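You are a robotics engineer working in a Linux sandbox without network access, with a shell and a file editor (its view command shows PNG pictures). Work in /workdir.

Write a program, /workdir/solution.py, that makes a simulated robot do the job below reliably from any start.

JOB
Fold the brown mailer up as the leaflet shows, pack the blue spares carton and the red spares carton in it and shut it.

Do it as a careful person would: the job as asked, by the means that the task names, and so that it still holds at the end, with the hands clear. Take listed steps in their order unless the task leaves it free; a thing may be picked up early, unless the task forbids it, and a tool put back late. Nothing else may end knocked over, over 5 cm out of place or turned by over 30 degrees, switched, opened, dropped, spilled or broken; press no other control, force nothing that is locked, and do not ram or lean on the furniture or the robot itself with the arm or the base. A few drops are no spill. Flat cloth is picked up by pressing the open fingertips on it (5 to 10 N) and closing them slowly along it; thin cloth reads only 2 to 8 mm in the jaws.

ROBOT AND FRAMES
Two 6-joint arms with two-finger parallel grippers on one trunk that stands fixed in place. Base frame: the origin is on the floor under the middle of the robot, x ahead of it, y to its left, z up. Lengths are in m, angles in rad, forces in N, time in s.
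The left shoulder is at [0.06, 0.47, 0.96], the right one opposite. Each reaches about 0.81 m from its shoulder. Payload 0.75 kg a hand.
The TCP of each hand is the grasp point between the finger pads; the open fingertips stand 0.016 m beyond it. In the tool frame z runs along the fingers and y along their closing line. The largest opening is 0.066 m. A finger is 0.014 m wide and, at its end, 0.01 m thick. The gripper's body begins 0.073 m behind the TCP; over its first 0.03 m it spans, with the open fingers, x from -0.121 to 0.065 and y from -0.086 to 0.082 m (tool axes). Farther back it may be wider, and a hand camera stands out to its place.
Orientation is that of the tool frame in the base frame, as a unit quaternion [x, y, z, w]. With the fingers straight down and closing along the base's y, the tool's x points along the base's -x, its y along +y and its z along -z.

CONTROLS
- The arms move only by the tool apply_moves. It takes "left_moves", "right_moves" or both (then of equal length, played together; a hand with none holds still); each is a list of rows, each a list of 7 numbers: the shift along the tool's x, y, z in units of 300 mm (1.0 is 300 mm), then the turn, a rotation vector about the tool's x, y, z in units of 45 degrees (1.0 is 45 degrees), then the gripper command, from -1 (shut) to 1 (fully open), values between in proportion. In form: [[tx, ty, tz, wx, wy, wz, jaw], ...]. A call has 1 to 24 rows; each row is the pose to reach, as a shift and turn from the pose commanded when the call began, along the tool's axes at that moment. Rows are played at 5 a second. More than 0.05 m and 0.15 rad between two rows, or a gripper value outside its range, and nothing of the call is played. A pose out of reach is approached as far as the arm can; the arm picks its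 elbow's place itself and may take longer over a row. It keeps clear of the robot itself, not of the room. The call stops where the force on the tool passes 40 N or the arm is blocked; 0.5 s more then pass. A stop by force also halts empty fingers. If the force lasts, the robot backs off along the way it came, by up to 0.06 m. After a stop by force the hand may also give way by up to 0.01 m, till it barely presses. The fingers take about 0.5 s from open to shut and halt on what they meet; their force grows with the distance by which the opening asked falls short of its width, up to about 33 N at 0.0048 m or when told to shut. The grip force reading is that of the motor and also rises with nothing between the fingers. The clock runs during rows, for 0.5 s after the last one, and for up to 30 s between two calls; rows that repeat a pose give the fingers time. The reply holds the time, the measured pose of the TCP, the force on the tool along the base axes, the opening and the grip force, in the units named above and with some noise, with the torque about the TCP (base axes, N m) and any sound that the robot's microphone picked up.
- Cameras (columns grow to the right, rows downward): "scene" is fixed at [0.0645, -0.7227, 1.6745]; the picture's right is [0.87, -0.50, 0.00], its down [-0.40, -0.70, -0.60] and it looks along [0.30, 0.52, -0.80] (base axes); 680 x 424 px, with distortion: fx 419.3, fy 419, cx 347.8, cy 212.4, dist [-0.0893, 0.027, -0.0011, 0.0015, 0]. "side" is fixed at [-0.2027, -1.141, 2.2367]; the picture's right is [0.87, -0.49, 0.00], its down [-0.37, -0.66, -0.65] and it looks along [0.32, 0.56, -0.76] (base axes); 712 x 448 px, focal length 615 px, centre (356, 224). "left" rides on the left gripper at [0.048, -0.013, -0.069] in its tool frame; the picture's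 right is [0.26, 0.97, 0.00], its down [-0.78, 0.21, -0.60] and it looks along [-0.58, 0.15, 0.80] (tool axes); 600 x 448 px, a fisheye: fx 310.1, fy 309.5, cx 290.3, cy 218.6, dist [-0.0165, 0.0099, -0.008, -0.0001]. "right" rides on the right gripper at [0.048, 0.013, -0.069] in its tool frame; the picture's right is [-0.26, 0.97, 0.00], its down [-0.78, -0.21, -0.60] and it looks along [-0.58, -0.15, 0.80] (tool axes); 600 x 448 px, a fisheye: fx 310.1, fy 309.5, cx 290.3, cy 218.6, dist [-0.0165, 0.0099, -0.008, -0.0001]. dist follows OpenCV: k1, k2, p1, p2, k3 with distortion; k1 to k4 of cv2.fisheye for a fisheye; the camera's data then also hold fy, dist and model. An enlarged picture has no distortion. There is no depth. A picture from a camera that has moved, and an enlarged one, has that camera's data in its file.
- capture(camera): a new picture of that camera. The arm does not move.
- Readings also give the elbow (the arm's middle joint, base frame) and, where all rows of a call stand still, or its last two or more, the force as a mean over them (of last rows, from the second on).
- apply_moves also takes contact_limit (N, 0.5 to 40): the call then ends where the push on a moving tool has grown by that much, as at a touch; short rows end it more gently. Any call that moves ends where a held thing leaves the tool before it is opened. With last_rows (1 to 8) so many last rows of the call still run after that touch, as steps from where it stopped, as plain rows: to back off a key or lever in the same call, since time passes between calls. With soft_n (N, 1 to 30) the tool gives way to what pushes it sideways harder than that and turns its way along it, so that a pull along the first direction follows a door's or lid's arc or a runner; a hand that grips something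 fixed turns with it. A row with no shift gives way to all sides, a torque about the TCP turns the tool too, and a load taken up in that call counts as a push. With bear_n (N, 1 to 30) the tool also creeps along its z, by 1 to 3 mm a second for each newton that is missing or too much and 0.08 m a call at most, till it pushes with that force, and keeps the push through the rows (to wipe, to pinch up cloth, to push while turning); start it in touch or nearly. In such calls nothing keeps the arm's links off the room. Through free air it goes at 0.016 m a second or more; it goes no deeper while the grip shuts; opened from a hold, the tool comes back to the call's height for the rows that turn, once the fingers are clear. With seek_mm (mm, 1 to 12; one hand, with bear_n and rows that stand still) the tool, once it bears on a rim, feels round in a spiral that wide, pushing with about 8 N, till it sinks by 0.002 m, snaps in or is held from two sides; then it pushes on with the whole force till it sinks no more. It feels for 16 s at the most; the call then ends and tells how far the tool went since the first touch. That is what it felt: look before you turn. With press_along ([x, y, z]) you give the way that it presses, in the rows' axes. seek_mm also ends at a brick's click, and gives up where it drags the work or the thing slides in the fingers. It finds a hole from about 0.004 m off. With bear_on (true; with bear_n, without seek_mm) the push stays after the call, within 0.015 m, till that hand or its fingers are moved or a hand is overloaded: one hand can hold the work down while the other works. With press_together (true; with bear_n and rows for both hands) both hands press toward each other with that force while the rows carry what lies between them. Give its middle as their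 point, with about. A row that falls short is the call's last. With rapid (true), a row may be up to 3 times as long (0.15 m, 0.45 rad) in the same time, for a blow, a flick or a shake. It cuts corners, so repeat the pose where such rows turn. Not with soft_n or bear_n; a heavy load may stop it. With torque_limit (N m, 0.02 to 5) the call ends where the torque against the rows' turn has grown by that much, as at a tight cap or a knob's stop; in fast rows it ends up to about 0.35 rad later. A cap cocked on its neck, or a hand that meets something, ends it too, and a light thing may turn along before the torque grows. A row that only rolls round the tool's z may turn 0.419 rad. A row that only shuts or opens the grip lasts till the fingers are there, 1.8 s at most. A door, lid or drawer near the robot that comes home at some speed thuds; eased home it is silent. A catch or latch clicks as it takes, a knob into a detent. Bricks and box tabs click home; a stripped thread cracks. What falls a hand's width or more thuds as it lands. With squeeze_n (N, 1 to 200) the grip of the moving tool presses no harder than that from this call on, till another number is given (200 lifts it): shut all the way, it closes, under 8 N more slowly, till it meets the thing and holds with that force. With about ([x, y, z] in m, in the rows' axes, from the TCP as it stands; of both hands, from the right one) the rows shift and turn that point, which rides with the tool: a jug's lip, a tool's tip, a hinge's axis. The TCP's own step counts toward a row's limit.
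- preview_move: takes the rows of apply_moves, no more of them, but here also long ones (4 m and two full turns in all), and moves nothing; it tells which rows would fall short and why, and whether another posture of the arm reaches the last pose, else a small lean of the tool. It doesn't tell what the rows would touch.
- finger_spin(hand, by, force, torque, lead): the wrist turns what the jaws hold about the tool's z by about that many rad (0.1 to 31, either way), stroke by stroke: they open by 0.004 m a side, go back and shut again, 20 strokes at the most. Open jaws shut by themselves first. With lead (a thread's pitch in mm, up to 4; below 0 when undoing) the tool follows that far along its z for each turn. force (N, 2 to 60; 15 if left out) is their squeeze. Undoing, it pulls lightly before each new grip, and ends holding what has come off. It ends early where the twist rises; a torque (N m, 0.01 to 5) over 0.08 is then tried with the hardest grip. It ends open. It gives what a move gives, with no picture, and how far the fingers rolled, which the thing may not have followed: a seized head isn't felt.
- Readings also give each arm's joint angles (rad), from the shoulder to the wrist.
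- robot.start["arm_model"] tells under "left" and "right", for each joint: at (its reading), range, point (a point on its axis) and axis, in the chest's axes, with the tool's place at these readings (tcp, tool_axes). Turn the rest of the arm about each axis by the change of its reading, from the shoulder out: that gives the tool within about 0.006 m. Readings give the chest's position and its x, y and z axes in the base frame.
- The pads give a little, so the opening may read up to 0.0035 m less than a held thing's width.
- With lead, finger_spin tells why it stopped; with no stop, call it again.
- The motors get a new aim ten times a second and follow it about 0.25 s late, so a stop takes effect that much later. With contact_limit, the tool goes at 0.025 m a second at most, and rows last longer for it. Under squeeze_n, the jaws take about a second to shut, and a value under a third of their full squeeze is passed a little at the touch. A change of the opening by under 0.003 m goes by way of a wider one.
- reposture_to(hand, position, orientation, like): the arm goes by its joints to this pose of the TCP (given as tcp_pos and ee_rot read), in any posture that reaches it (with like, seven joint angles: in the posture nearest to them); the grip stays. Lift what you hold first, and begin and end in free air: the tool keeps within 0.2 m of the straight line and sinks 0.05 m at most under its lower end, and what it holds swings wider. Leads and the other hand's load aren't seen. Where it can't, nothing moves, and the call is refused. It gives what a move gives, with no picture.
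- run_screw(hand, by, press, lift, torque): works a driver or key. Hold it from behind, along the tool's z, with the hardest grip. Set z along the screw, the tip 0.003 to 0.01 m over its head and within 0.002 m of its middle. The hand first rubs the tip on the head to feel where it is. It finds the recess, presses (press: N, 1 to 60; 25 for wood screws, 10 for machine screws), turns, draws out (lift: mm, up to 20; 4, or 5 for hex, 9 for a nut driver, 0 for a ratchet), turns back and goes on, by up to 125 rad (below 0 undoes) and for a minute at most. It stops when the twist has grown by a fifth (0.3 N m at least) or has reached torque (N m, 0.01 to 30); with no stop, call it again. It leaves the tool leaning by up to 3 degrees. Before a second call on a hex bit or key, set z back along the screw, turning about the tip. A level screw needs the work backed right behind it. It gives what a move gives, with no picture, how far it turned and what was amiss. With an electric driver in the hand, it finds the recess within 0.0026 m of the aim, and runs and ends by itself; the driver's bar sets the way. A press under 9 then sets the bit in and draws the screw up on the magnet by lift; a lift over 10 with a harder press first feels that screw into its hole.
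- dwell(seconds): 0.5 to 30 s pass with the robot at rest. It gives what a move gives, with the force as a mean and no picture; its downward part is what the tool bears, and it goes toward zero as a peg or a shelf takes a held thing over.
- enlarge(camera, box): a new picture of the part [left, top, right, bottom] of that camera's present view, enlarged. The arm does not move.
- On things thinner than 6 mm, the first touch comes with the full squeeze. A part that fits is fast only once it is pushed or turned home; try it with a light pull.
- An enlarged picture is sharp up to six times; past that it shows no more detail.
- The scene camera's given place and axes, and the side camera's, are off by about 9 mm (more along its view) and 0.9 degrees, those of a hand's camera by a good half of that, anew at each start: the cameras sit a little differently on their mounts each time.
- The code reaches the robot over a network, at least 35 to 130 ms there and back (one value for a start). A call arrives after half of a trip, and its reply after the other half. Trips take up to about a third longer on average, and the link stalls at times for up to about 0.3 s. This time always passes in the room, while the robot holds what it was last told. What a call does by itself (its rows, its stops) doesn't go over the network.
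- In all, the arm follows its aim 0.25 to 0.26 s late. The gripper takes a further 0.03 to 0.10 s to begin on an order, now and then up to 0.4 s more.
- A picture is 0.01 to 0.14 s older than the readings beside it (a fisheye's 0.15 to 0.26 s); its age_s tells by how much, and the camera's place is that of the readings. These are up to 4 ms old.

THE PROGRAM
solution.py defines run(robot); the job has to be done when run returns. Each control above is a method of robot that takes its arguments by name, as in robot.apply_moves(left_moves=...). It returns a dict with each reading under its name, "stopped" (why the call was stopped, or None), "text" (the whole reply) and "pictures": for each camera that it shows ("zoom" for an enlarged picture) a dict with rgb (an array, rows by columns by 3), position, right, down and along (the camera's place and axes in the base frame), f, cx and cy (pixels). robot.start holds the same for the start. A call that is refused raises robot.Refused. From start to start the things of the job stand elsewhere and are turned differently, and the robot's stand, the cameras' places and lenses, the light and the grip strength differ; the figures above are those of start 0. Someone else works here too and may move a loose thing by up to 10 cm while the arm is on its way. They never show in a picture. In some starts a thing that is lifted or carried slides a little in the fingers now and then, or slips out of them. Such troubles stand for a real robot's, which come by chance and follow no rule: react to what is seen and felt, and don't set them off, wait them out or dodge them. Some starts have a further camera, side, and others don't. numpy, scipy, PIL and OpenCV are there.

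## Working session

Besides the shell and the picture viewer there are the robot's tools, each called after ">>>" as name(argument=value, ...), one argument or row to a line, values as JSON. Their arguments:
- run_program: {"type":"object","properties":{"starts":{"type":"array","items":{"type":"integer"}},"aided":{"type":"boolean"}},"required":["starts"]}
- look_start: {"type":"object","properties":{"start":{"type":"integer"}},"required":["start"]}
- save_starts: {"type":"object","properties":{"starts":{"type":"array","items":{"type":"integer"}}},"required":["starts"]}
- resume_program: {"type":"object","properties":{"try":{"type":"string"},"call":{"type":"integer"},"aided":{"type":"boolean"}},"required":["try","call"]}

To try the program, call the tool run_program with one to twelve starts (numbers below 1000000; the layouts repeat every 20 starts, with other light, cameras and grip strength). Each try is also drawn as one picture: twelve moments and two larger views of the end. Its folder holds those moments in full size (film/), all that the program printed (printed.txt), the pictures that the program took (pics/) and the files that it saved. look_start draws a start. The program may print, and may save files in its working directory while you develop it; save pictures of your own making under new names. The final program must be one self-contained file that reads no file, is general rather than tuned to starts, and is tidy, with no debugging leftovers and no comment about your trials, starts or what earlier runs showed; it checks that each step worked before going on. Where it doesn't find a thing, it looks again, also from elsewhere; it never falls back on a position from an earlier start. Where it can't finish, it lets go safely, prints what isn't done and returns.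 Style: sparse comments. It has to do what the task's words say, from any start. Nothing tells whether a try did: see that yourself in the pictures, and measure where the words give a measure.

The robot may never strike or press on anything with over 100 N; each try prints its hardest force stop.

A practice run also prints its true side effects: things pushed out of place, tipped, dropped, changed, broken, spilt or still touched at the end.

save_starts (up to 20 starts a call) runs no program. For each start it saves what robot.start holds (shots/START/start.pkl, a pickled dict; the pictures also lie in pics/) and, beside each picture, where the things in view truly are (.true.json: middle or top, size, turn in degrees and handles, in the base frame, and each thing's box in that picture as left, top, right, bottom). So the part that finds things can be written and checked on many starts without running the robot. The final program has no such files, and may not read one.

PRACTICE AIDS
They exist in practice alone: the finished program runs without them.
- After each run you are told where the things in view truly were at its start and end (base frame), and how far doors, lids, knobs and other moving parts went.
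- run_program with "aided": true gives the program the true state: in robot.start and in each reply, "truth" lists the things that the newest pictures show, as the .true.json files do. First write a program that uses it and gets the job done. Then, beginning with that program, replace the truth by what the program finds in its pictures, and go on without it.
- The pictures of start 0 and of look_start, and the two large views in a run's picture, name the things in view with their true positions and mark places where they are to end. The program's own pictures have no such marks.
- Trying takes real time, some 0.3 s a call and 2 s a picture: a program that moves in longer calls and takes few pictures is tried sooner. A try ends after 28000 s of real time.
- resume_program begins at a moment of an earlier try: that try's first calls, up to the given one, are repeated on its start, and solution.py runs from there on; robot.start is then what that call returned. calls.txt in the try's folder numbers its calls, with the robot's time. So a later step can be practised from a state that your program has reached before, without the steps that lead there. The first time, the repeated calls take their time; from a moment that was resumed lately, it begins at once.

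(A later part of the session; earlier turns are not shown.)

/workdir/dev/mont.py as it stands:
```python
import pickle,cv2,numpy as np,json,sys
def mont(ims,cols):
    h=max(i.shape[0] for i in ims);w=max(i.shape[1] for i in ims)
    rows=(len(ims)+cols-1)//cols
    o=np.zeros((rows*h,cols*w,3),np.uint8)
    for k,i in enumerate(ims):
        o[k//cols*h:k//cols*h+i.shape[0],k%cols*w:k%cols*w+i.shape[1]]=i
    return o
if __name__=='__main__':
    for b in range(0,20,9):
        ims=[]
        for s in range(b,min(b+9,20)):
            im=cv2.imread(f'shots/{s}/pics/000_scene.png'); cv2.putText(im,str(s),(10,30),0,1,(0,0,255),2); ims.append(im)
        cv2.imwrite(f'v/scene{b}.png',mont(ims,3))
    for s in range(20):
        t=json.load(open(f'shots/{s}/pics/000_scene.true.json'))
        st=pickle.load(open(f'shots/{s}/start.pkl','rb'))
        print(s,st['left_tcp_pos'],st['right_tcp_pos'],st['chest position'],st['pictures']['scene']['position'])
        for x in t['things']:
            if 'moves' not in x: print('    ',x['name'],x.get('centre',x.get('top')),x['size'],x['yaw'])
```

>>> run_program(
  starts=[5],
  aided=true,
)

```text
start 5: the program ran to its end; ended at 2 s after 12 calls; force stops 0; side effects: none; picture: runs/002_start5/film.png
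truly, at the start (base frame, m): brown mailer middle [0.338, 0.092, 0.741], turned -92.0 degrees; blue spares carton middle [0.583, -0.125, 0.748], turned -164.0 degrees; brown mailer inside top [0.342, 0.092, 0.743], turned -92.0 degrees; red spares carton middle [0.487, -0.104, 0.748], turned 35.0 degrees; brown mailer left outer wall middle [0.343, 0.214, 0.741], turned to -0.0 degrees (shut 90.0, open 0.0); brown mailer left back ear middle [0.421, 0.201, 0.741], turned to 0.0 degrees (shut 90.0, open 0.0); brown mailer left wall top middle [0.344, 0.246, 0.741], turned to -0.0 degrees (shut 90.0, open 0.0); brown mailer left inner wall middle [0.345, 0.278, 0.741], turned to -0.0 degrees (shut 90.0, open 0.0); brown mailer left front ear middle [0.263, 0.207, 0.741], turned to -0.0 degrees (shut 90.0, open 0.0); brown mailer back wall middle [0.419, 0.089, 0.741], turned to -0.0 degrees (shut 90.0, open 0.0); brown mailer right inner wall middle [0.331, -0.094, 0.741], turned to -0.0 degrees (shut 90.0, open 0.0); brown mailer left lid wing middle [0.502, 0.189, 0.741], turned to 0.0 degrees (shut 90.0, open 0.0); brown mailer right wall top middle [0.333, -0.063, 0.741], turned to -0.0 degrees (shut 90.0, open 0.0); brown mailer front wall middle [0.258, 0.095, 0.741], turned to 0.0 degrees (shut 90.0, open 0.0); brown mailer right outer wall middle [0.334, -0.031, 0.741], turned to -0.0 degrees (shut 90.0, open 0.0); brown mailer lid middle [0.498, 0.086, 0.741], turned to -0.0 degrees (shut 90.0, open 0.0)
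truly, at the end (base frame, m): brown mailer middle [0.338, 0.092, 0.741], turned -92.0 degrees; blue spares carton middle [0.583, -0.125, 0.748], turned -164.0 degrees; brown mailer inside top [0.342, 0.092, 0.743], turned -92.0 degrees; red spares carton middle [0.487, -0.104, 0.748], turned 35.0 degrees; brown mailer left outer wall middle [0.343, 0.214, 0.741], turned to -0.0 degrees (shut 90.0, open 0.0); brown mailer left back ear middle [0.421, 0.201, 0.741], turned to 0.0 degrees (shut 90.0, open 0.0); brown mailer left wall top middle [0.344, 0.246, 0.741], turned to -0.0 degrees (shut 90.0, open 0.0); brown mailer left inner wall middle [0.345, 0.278, 0.741], turned to -0.0 degrees (shut 90.0, open 0.0); brown mailer left front ear middle [0.263, 0.207, 0.741], turned to -0.0 degrees (shut 90.0, open 0.0); brown mailer back wall middle [0.419, 0.089, 0.741], turned to -0.0 degrees (shut 90.0, open 0.0); brown mailer right inner wall middle [0.331, -0.094, 0.741], turned to -0.0 degrees (shut 90.0, open 0.0); brown mailer left lid wing middle [0.502, 0.189, 0.741], turned to 0.0 degrees (shut 90.0, open 0.0); brown mailer right wall top middle [0.333, -0.063, 0.741], turned to -0.0 degrees (shut 90.0, open 0.0); brown mailer front wall middle [0.258, 0.095, 0.741], turned to 0.0 degrees (shut 90.0, open 0.0); brown mailer right outer wall middle [0.334, -0.031, 0.741], turned to -0.0 degrees (shut 90.0, open 0.0); brown mailer lid middle [0.498, 0.086, 0.741], turned to -0.0 degrees (shut 90.0, open 0.0)
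truly, parts that move: brown mailer left outer wall turns from 90 (shut) to 0 (open) degrees: -0 at the start, -0 to -0 on the way, -0 at the end; brown mailer left back ear turns from 90 (shut) to 0 (open) degrees: 0 at the start, 0 to 0 on the way, 0 at the end; brown mailer left wall top turns from 90 (shut) to 0 (open) degrees: -0 at the start, -0 to -0 on the way, -0 at the end; brown mailer left inner wall turns from 90 (shut) to 0 (open) degrees: -0 at the start, -0 to -0 on the way, -0 at the end; brown mailer left front ear turns from 90 (shut) to 0 (open) degrees: -0 at the start, -0 to -0 on the way, -0 at the end; brown mailer back wall turns from 90 (shut) to 0 (open) degrees: -0 at the start, -0 to -0 on the way, -0 at the end; brown mailer right inner wall turns from 90 (shut) to 0 (open) degrees: -0 at the start, -0 to -0 on the way, -0 at the end; brown mailer left lid wing turns from 90 (shut) to 0 (open) degrees: 0 at the start, 0 to 0 on the way, 0 at the end
([ 0.0868, -0.655 , -0.7506]), 'along': array([-0.0986,  0.7441, -0.6607]), 'f': 2496.6, 'cx': -870.3, 'cy': 628.1, 'age_s': 0.064} (423, 680, 3) None
leaf2 {'position': array([ 0.4899, -0.5698,  1.3988]), 'right': array([0.9913, 0.1314, 0.    ]), 'down': array([ 0.0868, -0.655 , -0.7506]), 'along': array([-0.0986,  0.7441, -0.6607]), 'f': 2511.3, 'cx': -1092.2, 'cy': 434.2, 'age_s': 0.107} (423, 680, 3) None
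leaf3 {'position': array([ 0.4899, -0.5698,  1.3988]), 'right': array([0.9913, 0.1314, 0.    ]), 'down': array([ 0.0868, -0.655 , -0.7506]), 'along': array([-0.0986,  0.7441, -0.6607]), 'f': 2544.1, 'cx': -535.9, 'cy': 508.5, 'age_s': 0.104} (423, 680, 3) None
leaf4 {'position': array([ 0.4899, -0.5698,  1.3988]), 'right': array([0.9913, 0.1314, 0.    ]), 'down': array([ 0.0868, -0.655 , -0.7506]), 'along': array([-0.0986,  0.7441, -0.6607]), 'f': 2536.4, 'cx': -784.7, 'cy': 309.9, 'age_s': 0.101} (423, 680, 3) None
leaf5 {'position': array([ 0.4899, -0.5698,  1.3988]), 'right': array([0.9913, 0.1314, 0.    ]), 'down': array([ 0.0868, -0.655 , -0.7506]), 'along': array([-0.0986,  0.7441, -0.6607]), 'f': 2511.3, 'cx': -1054.0, 'cy': 110.1, 'age_s': 0.108} (423, 680, 3) None
leaf6 {'position': array([ 0.4899, -0.5698,  1.3988]), 'right': array([0.9913, 0.1314, 0.    ]), 'down': array([ 0.0868, -0.655 , -0.7506]), 'along': array([-0.0986,  0.7441, -0.6607]), 'f': 2554.3, 'cx': -538.4, 'cy': 210.3, 'age_s': 0.104} (423, 680, 3) None
leaf7 {'position': array([ 0.4899, -0.5698,  1.3988]), 'right': array([0.9913, 0.1314, 0.    ]), 'down': array([ 0.0868, -0.655 , -0.7506]), 'along': array([-0.0986,  0.7441, -0.6607]), 'f': 2526.3, 'cx': -731.3, 'cy': -37.6, 'age_s': 0.111} (423, 680, 3) None
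blank {'position': array([ 0.4899, -0.5698,  1.3988]), 'right': array([0.9913, 0.1314, 0.    ]), 'down': array([ 0.0868, -0.655 , -0.7506]), 'along': array([-0.0986,  0.7441, -0.6607]), 'f': 1119.5, 'cx': 313.6, 'cy': 123.9, 'age_s': 0.108} (423, 680, 3) None
blank1 {'position': array([ 0.4899, -0.5698,  1.3988]), 'right': array([0.9913, 0.1314, 0.    ]), 'down': array([ 0.0868, -0.655 , -0.7506]), 'along': array([-0.0986,  0.7441, -0.6607]), 'f': 1813.5, 'cx': 526.0, 'cy': -61.5, 'age_s': 0.095} (423, 680, 3) None
blank2 {'position': array([ 0.4899, -0.5698,  1.3988]), 'right': array([0.9913, 0.1314, 0.    ]), 'down': array([ 0.0868, -0.655 , -0.7506]), 'along': array([-0.0986,  0.7441, -0.6607]), 'f': 1681.5, 'cx': 104.9, 'cy': 72.6, 'age_s': 0.082} (423, 680, 3) None
```

```bash
cd /workdir; ls -R runs/002_start5 | head -60; cat runs/002_start5/calls.txt; cd runs/002_start5; python3 -c "
import sys; sys.path.insert(0,'/workdir/dev')
from mont import *
cv2.imwrite('/workdir/v/leaf.png',mont([cv2.imread('leaf%d.png'%i) for i in range(8)]+[cv2.imread('leaf.png')],3))
cv2.imwrite('/workdir/v/blank.png',mont([cv2.imread(n+'.png') for n in ['blank','blank1','blank2']],2))
"
```

```text
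runs/002_start5:
blank.png
blank1.png
blank2.png
calls.txt
film
film.png
leaf.png
leaf0.png
leaf1.png
leaf2.png
leaf3.png
leaf4.png
leaf5.png
leaf6.png
leaf7.png
pics
printed.txt
solution.py

runs/002_start5/film:
00_0s.png
01_0s.png
02_0s.png
03_0s.png
04_0s.png
05_0s.png
06_2s.png
07_2s.png
08_2s.png
09_2s.png
10_2s.png
11_2s.png

runs/002_start5/pics:
000_left.json
000_left.png
000_right.json
000_right.png
000_scene.json
000_scene.png
000_side.json
000_side.png
001_zoom.json
001_zoom.png
002_zoom.json
002_zoom.png
003_zoom.json
003_zoom.png
004_zoom.json
004_zoom.png
005_zoom.json
005_zoom.png
006_zoom.json
006_zoom.png
007_zoom.json
007_zoom.png
008_zoom.json
008_zoom.png
009_zoom.json
1 0.1 s enlarge
2 0.3 s enlarge
3 0.4 s enlarge
4 0.5 s enlarge
5 0.7 s enlarge
6 0.8 s enlarge
7 0.9 s enlarge
8 1.1 s enlarge
9 1.2 s enlarge
10 1.3 s enlarge
11 1.4 s enlarge
12 1.6 s enlarge
```

View /workdir/v/leaf.png

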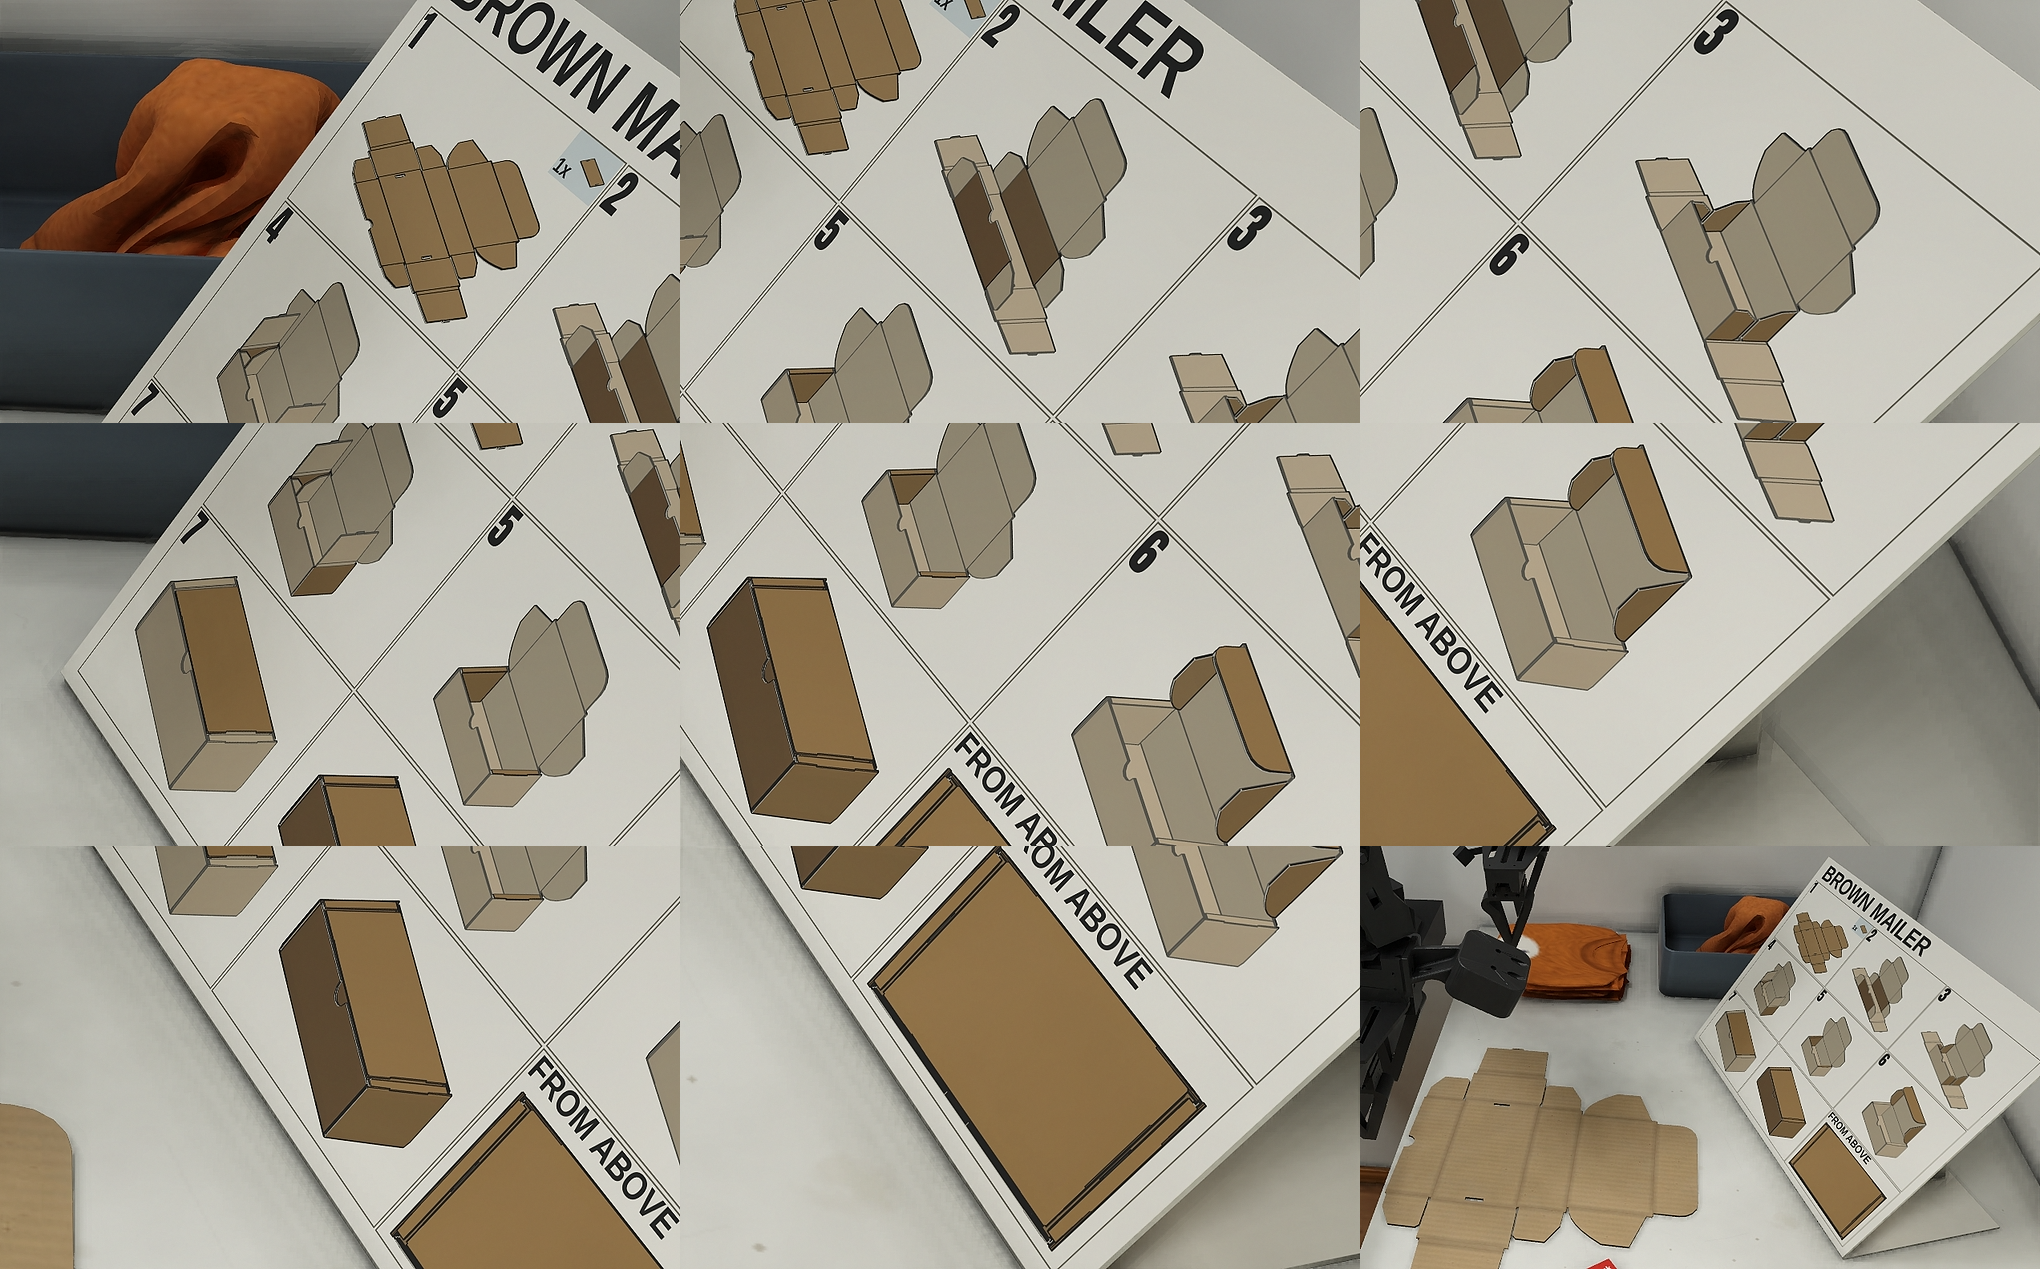

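View /workdir/v/blank.png

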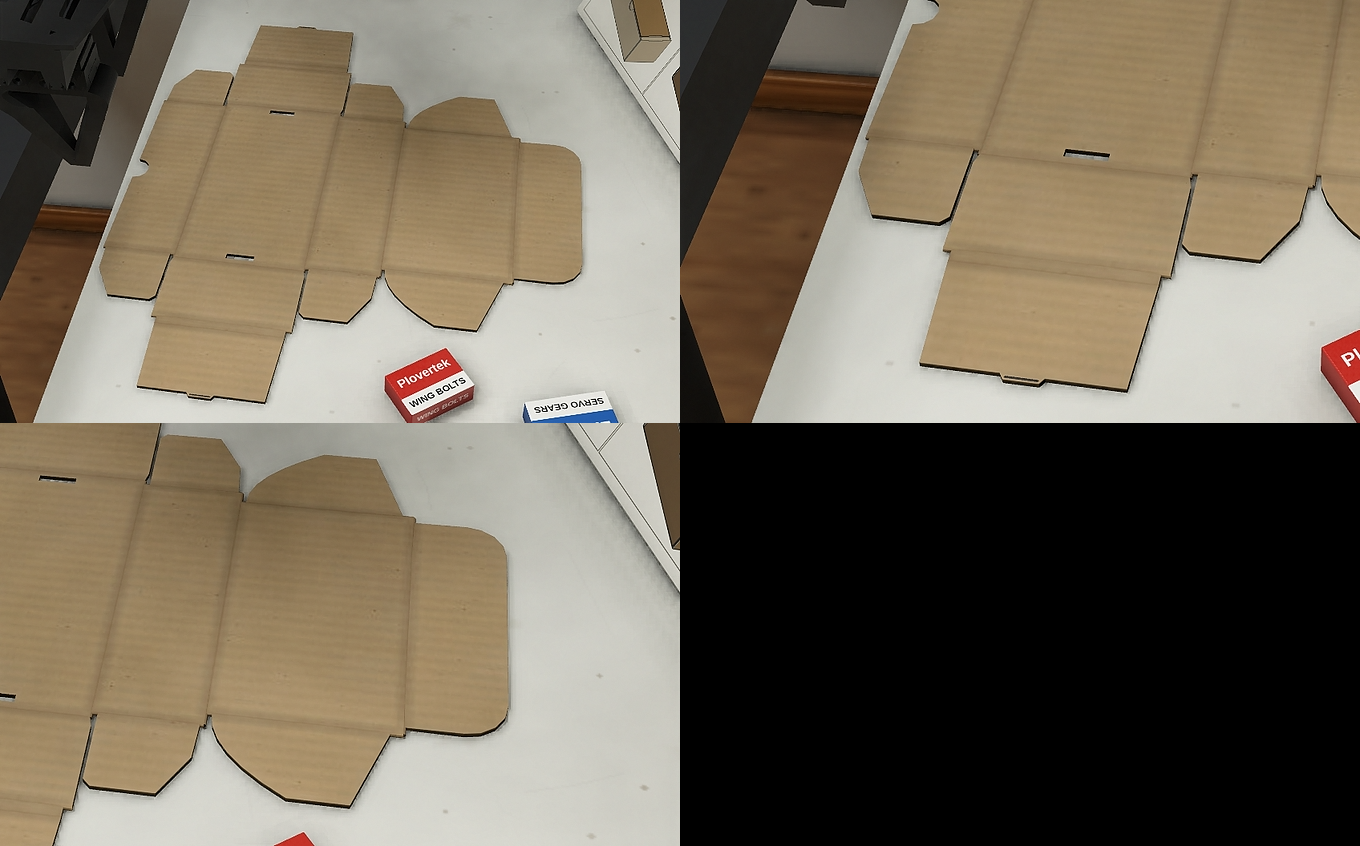

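```bash
cd /workdir; cat > dev/geom.py <<'E'
import json,glob,numpy as np,collections
acc=collections.defaultdict(lambda: collections.defaultdict(list))
for s in range(20):
    T={}
    for f in glob.glob(f'shots/{s}/pics/*.true.json'):
        for x in json.load(open(f))['things']: T[x['name']]=x
    m=T['brown mailer']; c=np.array(m['centre'][:2])
    # refine yaw from parts
    a=np.radians(m['yaw']+90)
    if 'brown mailer lid' in T:
        d=np.array(T['brown mailer lid']['centre'][:2])-c; a=np.arctan2(d[1],d[0])
    R=np.array([[np.cos(a),np.sin(a)],[-np.sin(a),np.cos(a)]])
    for n,x in T.items():
        if 'moves' in x and 'mailer' in n:
            acc[n]['c'].append(R@(np.array(x['centre'][:2])-c)); acc[n]['p'].append(R@(np.array(x['pivot'][:2])-c)); acc[n]['ax'].append(R@np.array(x['axis'][:2]))
            if 'handles' in x: acc[n]['h'].append(R@(np.array(x['handles'][0][:2])-c))
            acc[n]['so'].append(x['shut_open'])
    print(s,sorted(set(n for n in T if 'mailer' not in n)))
for n,d in sorted(acc.items()):
    print(n,len(d['c']),{k:(np.mean(v,0)*(1000 if k in 'cph' else 1)).round(1).tolist() for k,v in d.items()})
E
python3 dev/geom.py | tail -22; python3 -c "
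import importlib
for m in ['numpy','scipy','cv2','PIL','matplotlib','numba']:
    try: print(m,importlib.import_module(m).__version__)
    except Exception as e: print(m,'no')
"; which gcc g++ cc
```

```text
14 ['blue spares carton', 'red spares carton']
15 ['blue spares carton', 'red spares carton']
16 ['blue spares carton', 'red spares carton', 'wing jig']
17 ['blue spares carton', 'red spares carton']
18 ['blue spares carton', 'red spares carton']
19 ['blue spares carton', 'fifth rib', 'red spares carton', 'seventh rib', 'third rib']
brown mailer back wall 18 {'c': [80.6, -0.0], 'p': [51.4, 0.1], 'ax': [0.0, -1.0], 'so': [90.0, 0.0]}
brown mailer front wall 18 {'c': [-80.5, 0.0], 'p': [-51.5, 0.1], 'ax': [-0.0, 1.0], 'so': [90.0, 0.0]}
brown mailer left back ear 17 {'c': [79.0, 112.4], 'p': [81.2, 89.9], 'ax': [1.0, 0.0], 'h': [75.1, 129.4], 'so': [90.0, 0.0]}
brown mailer left front ear 14 {'c': [-79.3, 112.5], 'p': [-81.3, 90.0], 'ax': [1.0, 0.0], 'h': [-75.2, 129.5], 'so': [90.0, 0.0]}
brown mailer left inner wall 14 {'c': [-0.1, 186.2], 'p': [0.1, 158.0], 'ax': [1.0, 0.0], 'h': [-0.1, 207.2], 'so': [90.0, 0.0]}
brown mailer left lid wing 11 {'c': [159.6, 103.1], 'p': [157.7, 81.9], 'ax': [1.0, 0.0], 'h': [170.0, 123.0], 'so': [90.0, 0.0]}
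brown mailer left outer wall 16 {'c': [-0.0, 122.6], 'p': [0.0, 93.3], 'ax': [1.0, -0.0], 'so': [90.0, 0.0]}
brown mailer left wall top 15 {'c': [-0.0, 154.8], 'p': [0.1, 151.1], 'ax': [1.0, 0.0], 'so': [90.0, 0.0]}
brown mailer lid 13 {'c': [159.5, 0.0], 'p': [109.6, -0.2], 'ax': [-0.0, -1.0], 'so': [90.0, 0.0]}
brown mailer right back ear 16 {'c': [78.8, -112.5], 'p': [81.2, -89.9], 'ax': [-1.0, 0.0], 'h': [75.0, -129.5], 'so': [90.0, 0.0]}
brown mailer right front ear 12 {'c': [-79.3, -112.4], 'p': [-81.4, -90.0], 'ax': [-1.0, -0.0], 'h': [-75.2, -129.2], 'so': [90.0, 0.0]}
brown mailer right inner wall 10 {'c': [-0.4, -186.2], 'p': [-0.3, -158.0], 'ax': [-1.0, 0.0], 'h': [-0.4, -207.1], 'so': [90.0, 0.0]}
brown mailer right lid wing 8 {'c': [159.4, -103.2], 'p': [157.7, -82.2], 'ax': [-1.0, -0.0], 'h': [169.9, -123.2], 'so': [90.0, 0.0]}
brown mailer right outer wall 18 {'c': [-0.3, -122.5], 'p': [-0.2, -93.3], 'ax': [-1.0, 0.0], 'so': [90.0, 0.0]}
brown mailer right wall top 10 {'c': [-0.2, -154.7], 'p': [-0.2, -151.4], 'ax': [-1.0, 0.0], 'so': [90.0, 0.0]}
brown mailer tuck flap 5 {'c': [234.9, -0.1], 'p': [209.4, -0.2], 'ax': [0.0, -1.0], 'h': [252.1, -0.0], 'so': [90.0, 0.0]}
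numpy 2.3.5
scipy 1.16.1
cv2 4.12.0
PIL 12.3.0
matplotlib no
numba nowhich: no gcc in (/usr/local/sbin:/usr/local/bin:/usr/sbin:/usr/bin:/sbin:/bin)
which: no g++ in (/usr/local/sbin:/usr/local/bin:/usr/sbin:/usr/bin:/sbin:/bin)
which: no cc in (/usr/local/sbin:/usr/local/bin:/usr/sbin:/usr/bin:/sbin:/bin)
```

```bash
cd /workdir; cat > solution.py <<'E'
import numpy as np, cv2, time
def run(robot):
    print([m for m in dir(robot) if not m.startswith('_')])
    t=time.time()
    def show(r):
        nonlocal t
        print('---',round(time.time()-t,2),list(r.keys()),list(r.get('pictures',{}).keys())); t=time.time()
        print(r['text'][:1500])
    show(robot.apply_moves(left_moves=[[0,0,0,0,0,0,1]]))
    r=robot.apply_moves(left_moves=[[0,0,0.1*k,0,0,0,-1] for k in range(1,6)]); show(r)
    r=robot.apply_moves(left_moves=[[0,0,0,0,0,0,-1] for k in range(24)]); print(time.time()-t, r['left_tcp_pos']); t=time.time()
    r=robot.preview_move(left_moves=[[0,0,0.5,0,0,0,-1]]); show(r)
    r=robot.capture(camera='left'); print(time.time()-t, r.keys(), r['text']); t=time.time()
    r=robot.enlarge(camera='left',box=[200,50,400,250]); print(time.time()-t, r.keys(),r['text']); t=time.time()
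    r=robot.dwell(seconds=1);print(time.time()-t, r.keys()); t=time.time()
E
```

```text
(no output)
```

>>> run_program(
  starts=[5],
  aided=true,
)

```text
start 5: the program ran to its end; ended at 10 s after 7 calls; force stops 0; side effects: none; picture: runs/003_start5/film.png
truly, at the start (base frame, m): brown mailer middle [0.338, 0.092, 0.741], turned -92.0 degrees; blue spares carton middle [0.583, -0.125, 0.748], turned -164.0 degrees; brown mailer inside top [0.342, 0.092, 0.743], turned -92.0 degrees; red spares carton middle [0.487, -0.104, 0.748], turned 35.0 degrees; brown mailer left outer wall middle [0.343, 0.214, 0.741], turned to -0.0 degrees (shut 90.0, open 0.0); brown mailer left back ear middle [0.421, 0.201, 0.741], turned to 0.0 degrees (shut 90.0, open 0.0); brown mailer left wall top middle [0.344, 0.246, 0.741], turned to -0.0 degrees (shut 90.0, open 0.0); brown mailer left inner wall middle [0.345, 0.278, 0.741], turned to -0.0 degrees (shut 90.0, open 0.0); brown mailer left front ear middle [0.263, 0.207, 0.741], turned to -0.0 degrees (shut 90.0, open 0.0); brown mailer back wall middle [0.419, 0.089, 0.741], turned to -0.0 degrees (shut 90.0, open 0.0); brown mailer right inner wall middle [0.331, -0.094, 0.741], turned to -0.0 degrees (shut 90.0, open 0.0); brown mailer left lid wing middle [0.502, 0.189, 0.741], turned to 0.0 degrees (shut 90.0, open 0.0); brown mailer right wall top middle [0.333, -0.063, 0.741], turned to -0.0 degrees (shut 90.0, open 0.0); brown mailer front wall middle [0.258, 0.095, 0.741], turned to 0.0 degrees (shut 90.0, open 0.0); brown mailer right outer wall middle [0.334, -0.031, 0.741], turned to -0.0 degrees (shut 90.0, open 0.0); brown mailer lid middle [0.498, 0.086, 0.741], turned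 to -0.0 degrees (shut 90.0, open 0.0)
truly, at the end (base frame, m): brown mailer middle [0.338, 0.092, 0.741], turned -92.0 degrees; blue spares carton middle [0.583, -0.125, 0.748], turned -164.0 degrees; brown mailer inside top [0.342, 0.092, 0.743], turned -92.0 degrees; red spares carton middle [0.487, -0.104, 0.748], turned 35.0 degrees; brown mailer left outer wall middle [0.343, 0.214, 0.741], turned to -0.0 degrees (shut 90.0, open 0.0); brown mailer left back ear middle [0.421, 0.201, 0.741], turned to 0.0 degrees (shut 90.0, open 0.0); brown mailer left wall top middle [0.344, 0.246, 0.741], turned to -0.0 degrees (shut 90.0, open 0.0); brown mailer left inner wall middle [0.345, 0.278, 0.741], turned to -0.0 degrees (shut 90.0, open 0.0); brown mailer left front ear middle [0.263, 0.207, 0.741], turned to -0.0 degrees (shut 90.0, open 0.0); brown mailer back wall middle [0.419, 0.089, 0.741], turned to -0.0 degrees (shut 90.0, open 0.0); brown mailer left lid wing middle [0.502, 0.189, 0.741], turned to 0.0 degrees (shut 90.0, open 0.0); brown mailer front wall middle [0.258, 0.095, 0.741], turned to 0.0 degrees (shut 90.0, open 0.0); brown mailer lid middle [0.498, 0.086, 0.741], turned to -0.0 degrees (shut 90.0, open 0.0); brown mailer right back ear middle [0.413, -0.024, 0.741], turned to 0.0 degrees (shut 90.0, open 0.0); brown mailer right outer wall middle [0.334, -0.031, 0.741], turned to -0.0 degrees (shut 90.0, open 0.0); brown mailer tuck flap middle [0.573, 0.083, 0.741], turned to -0.0 degrees (shut 90.0, open 0.0)
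truly, parts that move: brown mailer left outer wall turns from 90 (shut) to 0 (open) degrees: -0 at the start, -0 to -0 on the way, -0 at the end; brown mailer left back ear turns from 90 (shut) to 0 (open) degrees: 0 at the start, 0 to 0 on the way, 0 at the end; brown mailer left wall top turns from 90 (shut) to 0 (open) degrees: -0 at the start, -0 to -0 on the way, -0 at the end; brown mailer left inner wall turns from 90 (shut) to 0 (open) degrees: -0 at the start, -0 to -0 on the way, -0 at the end; brown mailer left front ear turns from 90 (shut) to 0 (open) degrees: -0 at the start, -0 to -0 on the way, -0 at the end; brown mailer back wall turns from 90 (shut) to 0 (open) degrees: -0 at the start, -0 to -0 on the way, -0 at the end; brown mailer right inner wall turns from 90 (shut) to 0 (open) degrees: -0 at the start, -0 to -0 on the way, -0 at the end; brown mailer left lid wing turns from 90 (shut) to 0 (open) degrees: 0 at the start, 0 to 0 on the way, 0 at the end
0.3181, -0.1535, 1.0312]
right_ee_rot: [-0.003, 1.0, -0.007, -0.006]
right_ft_force: [2.1, 0.6, 0.2]
right_mean force: [0.9, 1.44, 0.65]
right_ft_torque: [-0.13, 0.03, 0.01]
right_width: 0.0661
right_finger_force: 0.0
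right_joint angles: [0.887, 0.18, 0.0, 1.436, 0.0, 1.545, 0.88]
right_elbow: [0.132, -0.3841, 1.2457]
left joints allow a turn about the tool's z of: [3.665, -2.269]
chest position: [0.0001, 0.0, 0.9601]
chest axes: [[1.0, 0.0, 0.0], [0.0, 1.0, 0.0], [0.0, 0.0, 1.0]]
--- 0.85 ['stopped', 'text', 'time', 'left_tcp_pos', 'left_ee_rot', 'left_ft_force', 'left_ft_torque', 'left_width', 'left_finger_force', 'left_joint angles', 'left_elbow', 'right_tcp_pos', 'right_ee_rot', 'right_ft_force', 'right_ft_torque', 'right_width', 'right_finger_force', 'right_joint angles', 'right_elbow', "left joints allow a turn about the tool's z of", 'chest position', 'chest axes', 'truth', 'pictures'] []
time: 2.4
left_tcp_pos: [0.3699, 0.1941, 0.8679]
left_ee_rot: [0.002, 1.0, 0.004, -0.004]
left_ft_force: [1.0, -1.2, 2.7]
left_ft_torque: [0.03, 0.08, 0.01]
left_width: 0.0
left_finger_force: 19.9
left_joint angles: [0.728, 0.353, 0.0, 1.754, 0.0, 1.047, 0.723]
left_elbow: [0.1779, 0.3653, 1.2213]
right_tcp_pos: [0.318, -0.1535, 1.0311]
right_ee_rot: [-0.003, 1.0, -0.007, -0.006]
right_ft_force: [1.5, 0.6, 2.2]
right_ft_torque: [-0.04, 0.02, -0.03]
right_width: 0.0661
right_finger_force: 0.1
right_joint angles: [0.887, 0.18, 0.0, 1.436, 0.0, 1.545, 0.88]
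right_elbow: [0.132, -0.3841, 1.2457]
left joints allow a turn about the tool's z of: [3.665, -2.269]
chest position: [0.0001, 0.0, 0.9601]
chest axes: [[1.0, 0.0, 0.0], [0.0, 1.0, 0.0], [0.0, 0.0, 1.0]]
2.2981321811676025 [0.3694, 0.1947, 0.8661]
--- 0.76 ['stopped', 'text', 'every row is in reach', 'truth', 'pictures'] []
every row is in reach
1.1247856616973877 dict_keys(['stopped', 'text', 'taken', 'truth', 'pictures']) taken
0.9198405742645264 dict_keys(['stopped', 'text', '2.57 times; it has an f, cx and cy of its own', 'truth', 'pictures']) 2.57 times; it has an f, cx and cy of its own
0.6889054775238037 dict_keys(['stopped', 'text', 'time', 'left_tcp_pos', 'left_ee_rot', 'left_ft_force', 'left_mean force', 'left_ft_torque', 'left_width', 'left_finger_force', 'left_joint angles', 'left_elbow', 'right_tcp_pos', 'right_ee_rot', 'right_ft_force', 'right_mean force', 'right_ft_torque', 'right_width', 'right_finger_force', 'right_joint angles', 'right_elbow', 'chest position', 'chest axes', 'truth', 'pictures'])
```

```bash
cd /workdir
cat > dev/lib0.py <<'E'
import numpy as np, cv2, json, pickle
from scipy.spatial.transform import Rotation as Rot, Slerp
H=('left','right')
LOG=open('log.txt','a')
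def log(*a):
    print(*[np.round(x,4).tolist() if isinstance(x,np.ndarray) else (round(x,4) if isinstance(x,float) else x) for x in a],file=LOG,flush=True)
def unit(v):
    v=np.asarray(v,float); return v/np.linalg.norm(v)
def frame(z,y):
    z=unit(z); y=np.asarray(y,float); y=unit(y-z*(y@z)); return np.column_stack([np.cross(y,z),y,z])
def rv(v): return Rot.from_rotvec(v).as_matrix()
def lg(R): return Rot.from_matrix(R).as_rotvec()
class Rig:
    def __init__(s,robot):
        s.robot=robot; s.r=robot.start; s.cmd={}; s.jaw={}; s.n=0
        for h in H:
            s.cmd[h]=s.pose(h); s.jaw[h]=float(np.clip(s.r[h+'_width']/0.033-1,-1,1))
    def pose(s,h): return np.array(s.r[h+'_tcp_pos']),Rot.from_quat(s.r[h+'_ee_rot']).as_matrix()
    def play(s,paths,**kw):
        n=max(len(p) for p in paths.values())
        for a in range(0,n,24):
            rows={};last={}
            for h,path in paths.items():
                p0,R0=s.cmd[h]; rr=[]
                for k in range(a,min(n,a+24)):
                    p,R,j=path[min(k,len(path)-1)]
                    rr.append([*(R0.T@(p-p0)/0.3),*(lg(R0.T@R)/(np.pi/4)),float(j)])
                rows[h+'_moves']=np.array(rr).tolist(); last[h]=(p,R,j)
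            s.r=s.robot.apply_moves(**rows,**kw); s.n+=1
            for h in paths:
                s.cmd[h]=last[h][:2]; s.jaw[h]=last[h][2]
            if s.r['stopped']:
                log('STOP',s.r['stopped'])
                for h in paths: s.cmd[h]=s.pose(h)
                return False
        return True
    def line(s,h,way,step=0.04,turn=0.14):
        p0,R0=s.cmd[h]; j0=s.jaw[h]; out=[]
        for w in way:
            p,R,j=(list(w)+[None,None])[:3]
            p=p0 if p is None else np.asarray(p,float); R=R0 if R is None else R; j=j0 if j is None else j
            d=lg(R0.T@R); n=int(max(1,np.ceil(np.linalg.norm(p-p0)/step),np.ceil(np.linalg.norm(d)/turn)))
            out+=[(p0+(p-p0)*k/n,R0@rv(d*k/n),j) for k in range(1,n+1)]
            p0,R0,j0=p,R,j
        return out
    def go(s,h,p=None,R=None,j=None,step=0.04,**kw):
        return s.play({h:s.line(h,[(p,R,j)],step)},**kw)
    def settle(s,h,p,R=None,n=2,tol=0.0007):
        for k in range(n):
            pm,Rm=s.pose(h); pc,Rc=s.cmd[h]
            if np.linalg.norm(p-pm)<tol: break
            s.go(h,pc+(p-pm),None if R is None else R@Rm.T@Rc)
    def show(s,h,tag=''):
        p,R=s.pose(h); pc,Rc=s.cmd[h]
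        log(tag,h,'t',s.r['time'],'p',p,'p-cmd',np.round((p-pc)*1000,1),'dR',np.round(np.degrees(lg(R@Rc.T)),1),'F',s.r[h+'_ft_force'],'w',s.r[h+'_width'])
    def cap(s,cam,name=None,box=None):
        r=s.robot.capture(camera=cam) if box is None else s.robot.enlarge(camera=cam,box=[int(b) for b in box])
        s.n+=1
        p=r['pictures'][cam if box is None else 'zoom']; s.truth={t['name'].replace('brown mailer ',''):t for t in r.get('truth',[])} 
        if name:
            cv2.imwrite(name+'.png',p['rgb'][:,:,::-1]); pickle.dump((p,s.r,s.truth),open(name+'.pkl','wb'))
        return p
    def zoom(s,cam,P,size,name):
        c=s.robot.start['pictures'][cam] if cam in s.robot.start.get('pictures',{}) else s.cams[cam]
        uv=project(c,np.array([P]))[0]; d=np.linalg.norm(P-c['position']); w=size*c['f']/d/2
        Hh,W=c['rgb'].shape[:2]
        return s.cap(cam,name,[max(0,uv[0]-w),max(0,uv[1]-w*.62),min(W,uv[0]+w),min(Hh,uv[1]+w*.62)])
    def angles(s):
        return {k:round(t['now']) for k,t in s.truth.items() if 'now' in t and abs(t['now'])>0.5}
def project(c,P):
    A=np.array([c['right'],c['down'],c['along']]); q=(np.asarray(P)-c['position'])@A.T
    x,y=q[:,0]/q[:,2],q[:,1]/q[:,2]; m=c.get('model')
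    if m=='fisheye':
        r=np.hypot(q[:,0],q[:,1])+1e-12; t=np.arctan2(r,q[:,2]); k=c['dist']
        td=t*(1+k[0]*t**2+k[1]*t**4+k[2]*t**6+k[3]*t**8); x,y=q[:,0]*td/r,q[:,1]*td/r
    elif m=='radial':
        k1,k2,p1,p2,k3=c['dist']; r2=x*x+y*y; g=1+k1*r2+k2*r2**2+k3*r2**3
        x,y=x*g+2*p1*x*y+p2*(r2+2*x*x),y*g+p1*(r2+2*y*y)+2*p2*x*y
    return np.column_stack([c['f']*x+c['cx'],c.get('fy',c['f'])*y+c['cy']])
E
cat > dev/e1.py <<'E'
def run(robot):
    g=Rig(robot)
    P=np.array([0.42,-0.15,1.05])
    c=robot.start['pictures']['scene']; d=unit(P-c['position'])
    z=unit(np.array([0,0,-1.])-d*(-d[2]))
    side=np.cross(z,d)
    for i,(y,j) in enumerate([(side,1),(side,-1),(d,-1),(-d,-1)]):
        y0=np.array([0,1,0.])
        if i<2 and y@g.cmd['right'][1][:,1]<-0.5: y=-y
        R=frame(z,y)
        if i==3: break
        g.go('right',P,R,j); g.go('right'); g.show('right')
        g.zoom('scene',P-R[:,2]*0.04,0.25,'g%d'%i); g.zoom('scene',P-R[:,2]*0.01,0.09,'h%d'%i)
        g.cap('right','c%d'%i)
E
cat dev/lib0.py dev/e1.py > solution.py
```

```text
(no output)
```

>>> run_program(
  starts=[5],
)

```text
start 5: the program ran to its end; ended at 11 s after 15 calls; force stops 0; side effects: none; picture: runs/004_start5/film.png
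truly, at the start (base frame, m): brown mailer middle [0.338, 0.092, 0.741], turned -92.0 degrees; blue spares carton middle [0.583, -0.125, 0.748], turned -164.0 degrees; brown mailer inside top [0.342, 0.092, 0.743], turned -92.0 degrees; red spares carton middle [0.487, -0.104, 0.748], turned 35.0 degrees; brown mailer left outer wall middle [0.343, 0.214, 0.741], turned to -0.0 degrees (shut 90.0, open 0.0); brown mailer left back ear middle [0.421, 0.201, 0.741], turned to 0.0 degrees (shut 90.0, open 0.0); brown mailer left wall top middle [0.344, 0.246, 0.741], turned to -0.0 degrees (shut 90.0, open 0.0); brown mailer left inner wall middle [0.345, 0.278, 0.741], turned to -0.0 degrees (shut 90.0, open 0.0); brown mailer left front ear middle [0.263, 0.207, 0.741], turned to -0.0 degrees (shut 90.0, open 0.0); brown mailer back wall middle [0.419, 0.089, 0.741], turned to -0.0 degrees (shut 90.0, open 0.0); brown mailer right inner wall middle [0.331, -0.094, 0.741], turned to -0.0 degrees (shut 90.0, open 0.0); brown mailer left lid wing middle [0.502, 0.189, 0.741], turned to 0.0 degrees (shut 90.0, open 0.0); brown mailer right wall top middle [0.333, -0.063, 0.741], turned to -0.0 degrees (shut 90.0, open 0.0); brown mailer front wall middle [0.258, 0.095, 0.741], turned to 0.0 degrees (shut 90.0, open 0.0); brown mailer right outer wall middle [0.334, -0.031, 0.741], turned to -0.0 degrees (shut 90.0, open 0.0); brown mailer lid middle [0.498, 0.086, 0.741], turned to -0.0 degrees (shut 90.0, open 0.0)
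truly, at the end (base frame, m): brown mailer middle [0.338, 0.092, 0.741], turned -92.0 degrees; blue spares carton middle [0.583, -0.125, 0.748], turned -164.0 degrees; brown mailer inside top [0.342, 0.092, 0.743], turned -92.0 degrees; red spares carton middle [0.487, -0.104, 0.748], turned 35.0 degrees; brown mailer left outer wall middle [0.343, 0.214, 0.741], turned to -0.0 degrees (shut 90.0, open 0.0); brown mailer left back ear middle [0.421, 0.201, 0.741], turned to 0.0 degrees (shut 90.0, open 0.0); brown mailer left wall top middle [0.344, 0.246, 0.741], turned to -0.0 degrees (shut 90.0, open 0.0); brown mailer left inner wall middle [0.345, 0.278, 0.741], turned to -0.0 degrees (shut 90.0, open 0.0); brown mailer left front ear middle [0.263, 0.207, 0.741], turned to -0.0 degrees (shut 90.0, open 0.0); brown mailer back wall middle [0.419, 0.089, 0.741], turned to -0.0 degrees (shut 90.0, open 0.0); brown mailer left lid wing middle [0.502, 0.189, 0.741], turned to 0.0 degrees (shut 90.0, open 0.0); brown mailer front wall middle [0.258, 0.095, 0.741], turned to 0.0 degrees (shut 90.0, open 0.0); brown mailer right inner wall middle [0.331, -0.094, 0.741], turned to -0.0 degrees (shut 90.0, open 0.0); brown mailer lid middle [0.498, 0.086, 0.741], turned to -0.0 degrees (shut 90.0, open 0.0); brown mailer right wall top middle [0.333, -0.063, 0.741], turned to -0.0 degrees (shut 90.0, open 0.0); brown mailer right back ear middle [0.413, -0.024, 0.741], turned to 0.0 degrees (shut 90.0, open 0.0)
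truly, parts that move: brown mailer left outer wall turns from 90 (shut) to 0 (open) degrees: -0 at the start, -0 to -0 on the way, -0 at the end; brown mailer left back ear turns from 90 (shut) to 0 (open) degrees: 0 at the start, 0 to 0 on the way, 0 at the end; brown mailer left wall top turns from 90 (shut) to 0 (open) degrees: -0 at the start, -0 to -0 on the way, -0 at the end; brown mailer left inner wall turns from 90 (shut) to 0 (open) degrees: -0 at the start, -0 to -0 on the way, -0 at the end; brown mailer left front ear turns from 90 (shut) to 0 (open) degrees: -0 at the start, -0 to -0 on the way, -0 at the end; brown mailer back wall turns from 90 (shut) to 0 (open) degrees: -0 at the start, -0 to -0 on the way, -0 at the end; brown mailer right inner wall turns from 90 (shut) to 0 (open) degrees: -0 at the start, -0 to -0 on the way, -0 at the end; brown mailer left lid wing turns from 90 (shut) to 0 (open) degrees: 0 at the start, 0 to 0 on the way, 0 at the end
```

```bash
cd /workdir; cat > dev/m.py <<'E'
import sys,glob,os; sys.path.insert(0,'/workdir/dev')
from mont import *
# usage: m.py run cols scale names...
run=sys.argv[1]
d=sorted(glob.glob('/workdir/runs/*'))[-1] if run=='-' else sorted(glob.glob('/workdir/runs/%s*'%run))[0]
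cols=int(sys.argv[2]); sc=float(sys.argv[3]); ims=[]
for n in sys.argv[4:]:
    for f in sorted(glob.glob(d+'/'+n+'.png')):
        im=cv2.imread(f); im=cv2.resize(im,None,fx=sc,fy=sc,interpolation=cv2.INTER_AREA)
        cv2.putText(im,os.path.basename(f)[:-4],(4,16),0,0.55,(0,0,255),2); ims.append(im)
cv2.imwrite('/workdir/v/m.png',mont(ims,cols)); print(d,len(ims))
E
cat runs/004_start5/log.txt; python3 dev/m.py - 3 1 'g?' 'h?' 'c?'
```

```text
 right t 3.9 p [0.4096, -0.1484, 1.0517] p-cmd [-10.4, 1.6, 1.7] dR [2.7, 2.8, 6.7] F [-1.9, -3.0, 1.5] w 0.0661
 right t 6.4 p [0.41, -0.1484, 1.0498] p-cmd [-10.0, 1.6, -0.2] dR [2.6, 2.5, 6.7] F [0.9, 1.0, 1.7] w 0.0
 right t 10.7 p [0.4107, -0.1487, 1.0482] p-cmd [-9.3, 1.3, -1.8] dR [2.4, 2.5, 6.2] F [-6.2, -8.1, -2.6] w 0.0
/workdir/runs/004_start5 9
```

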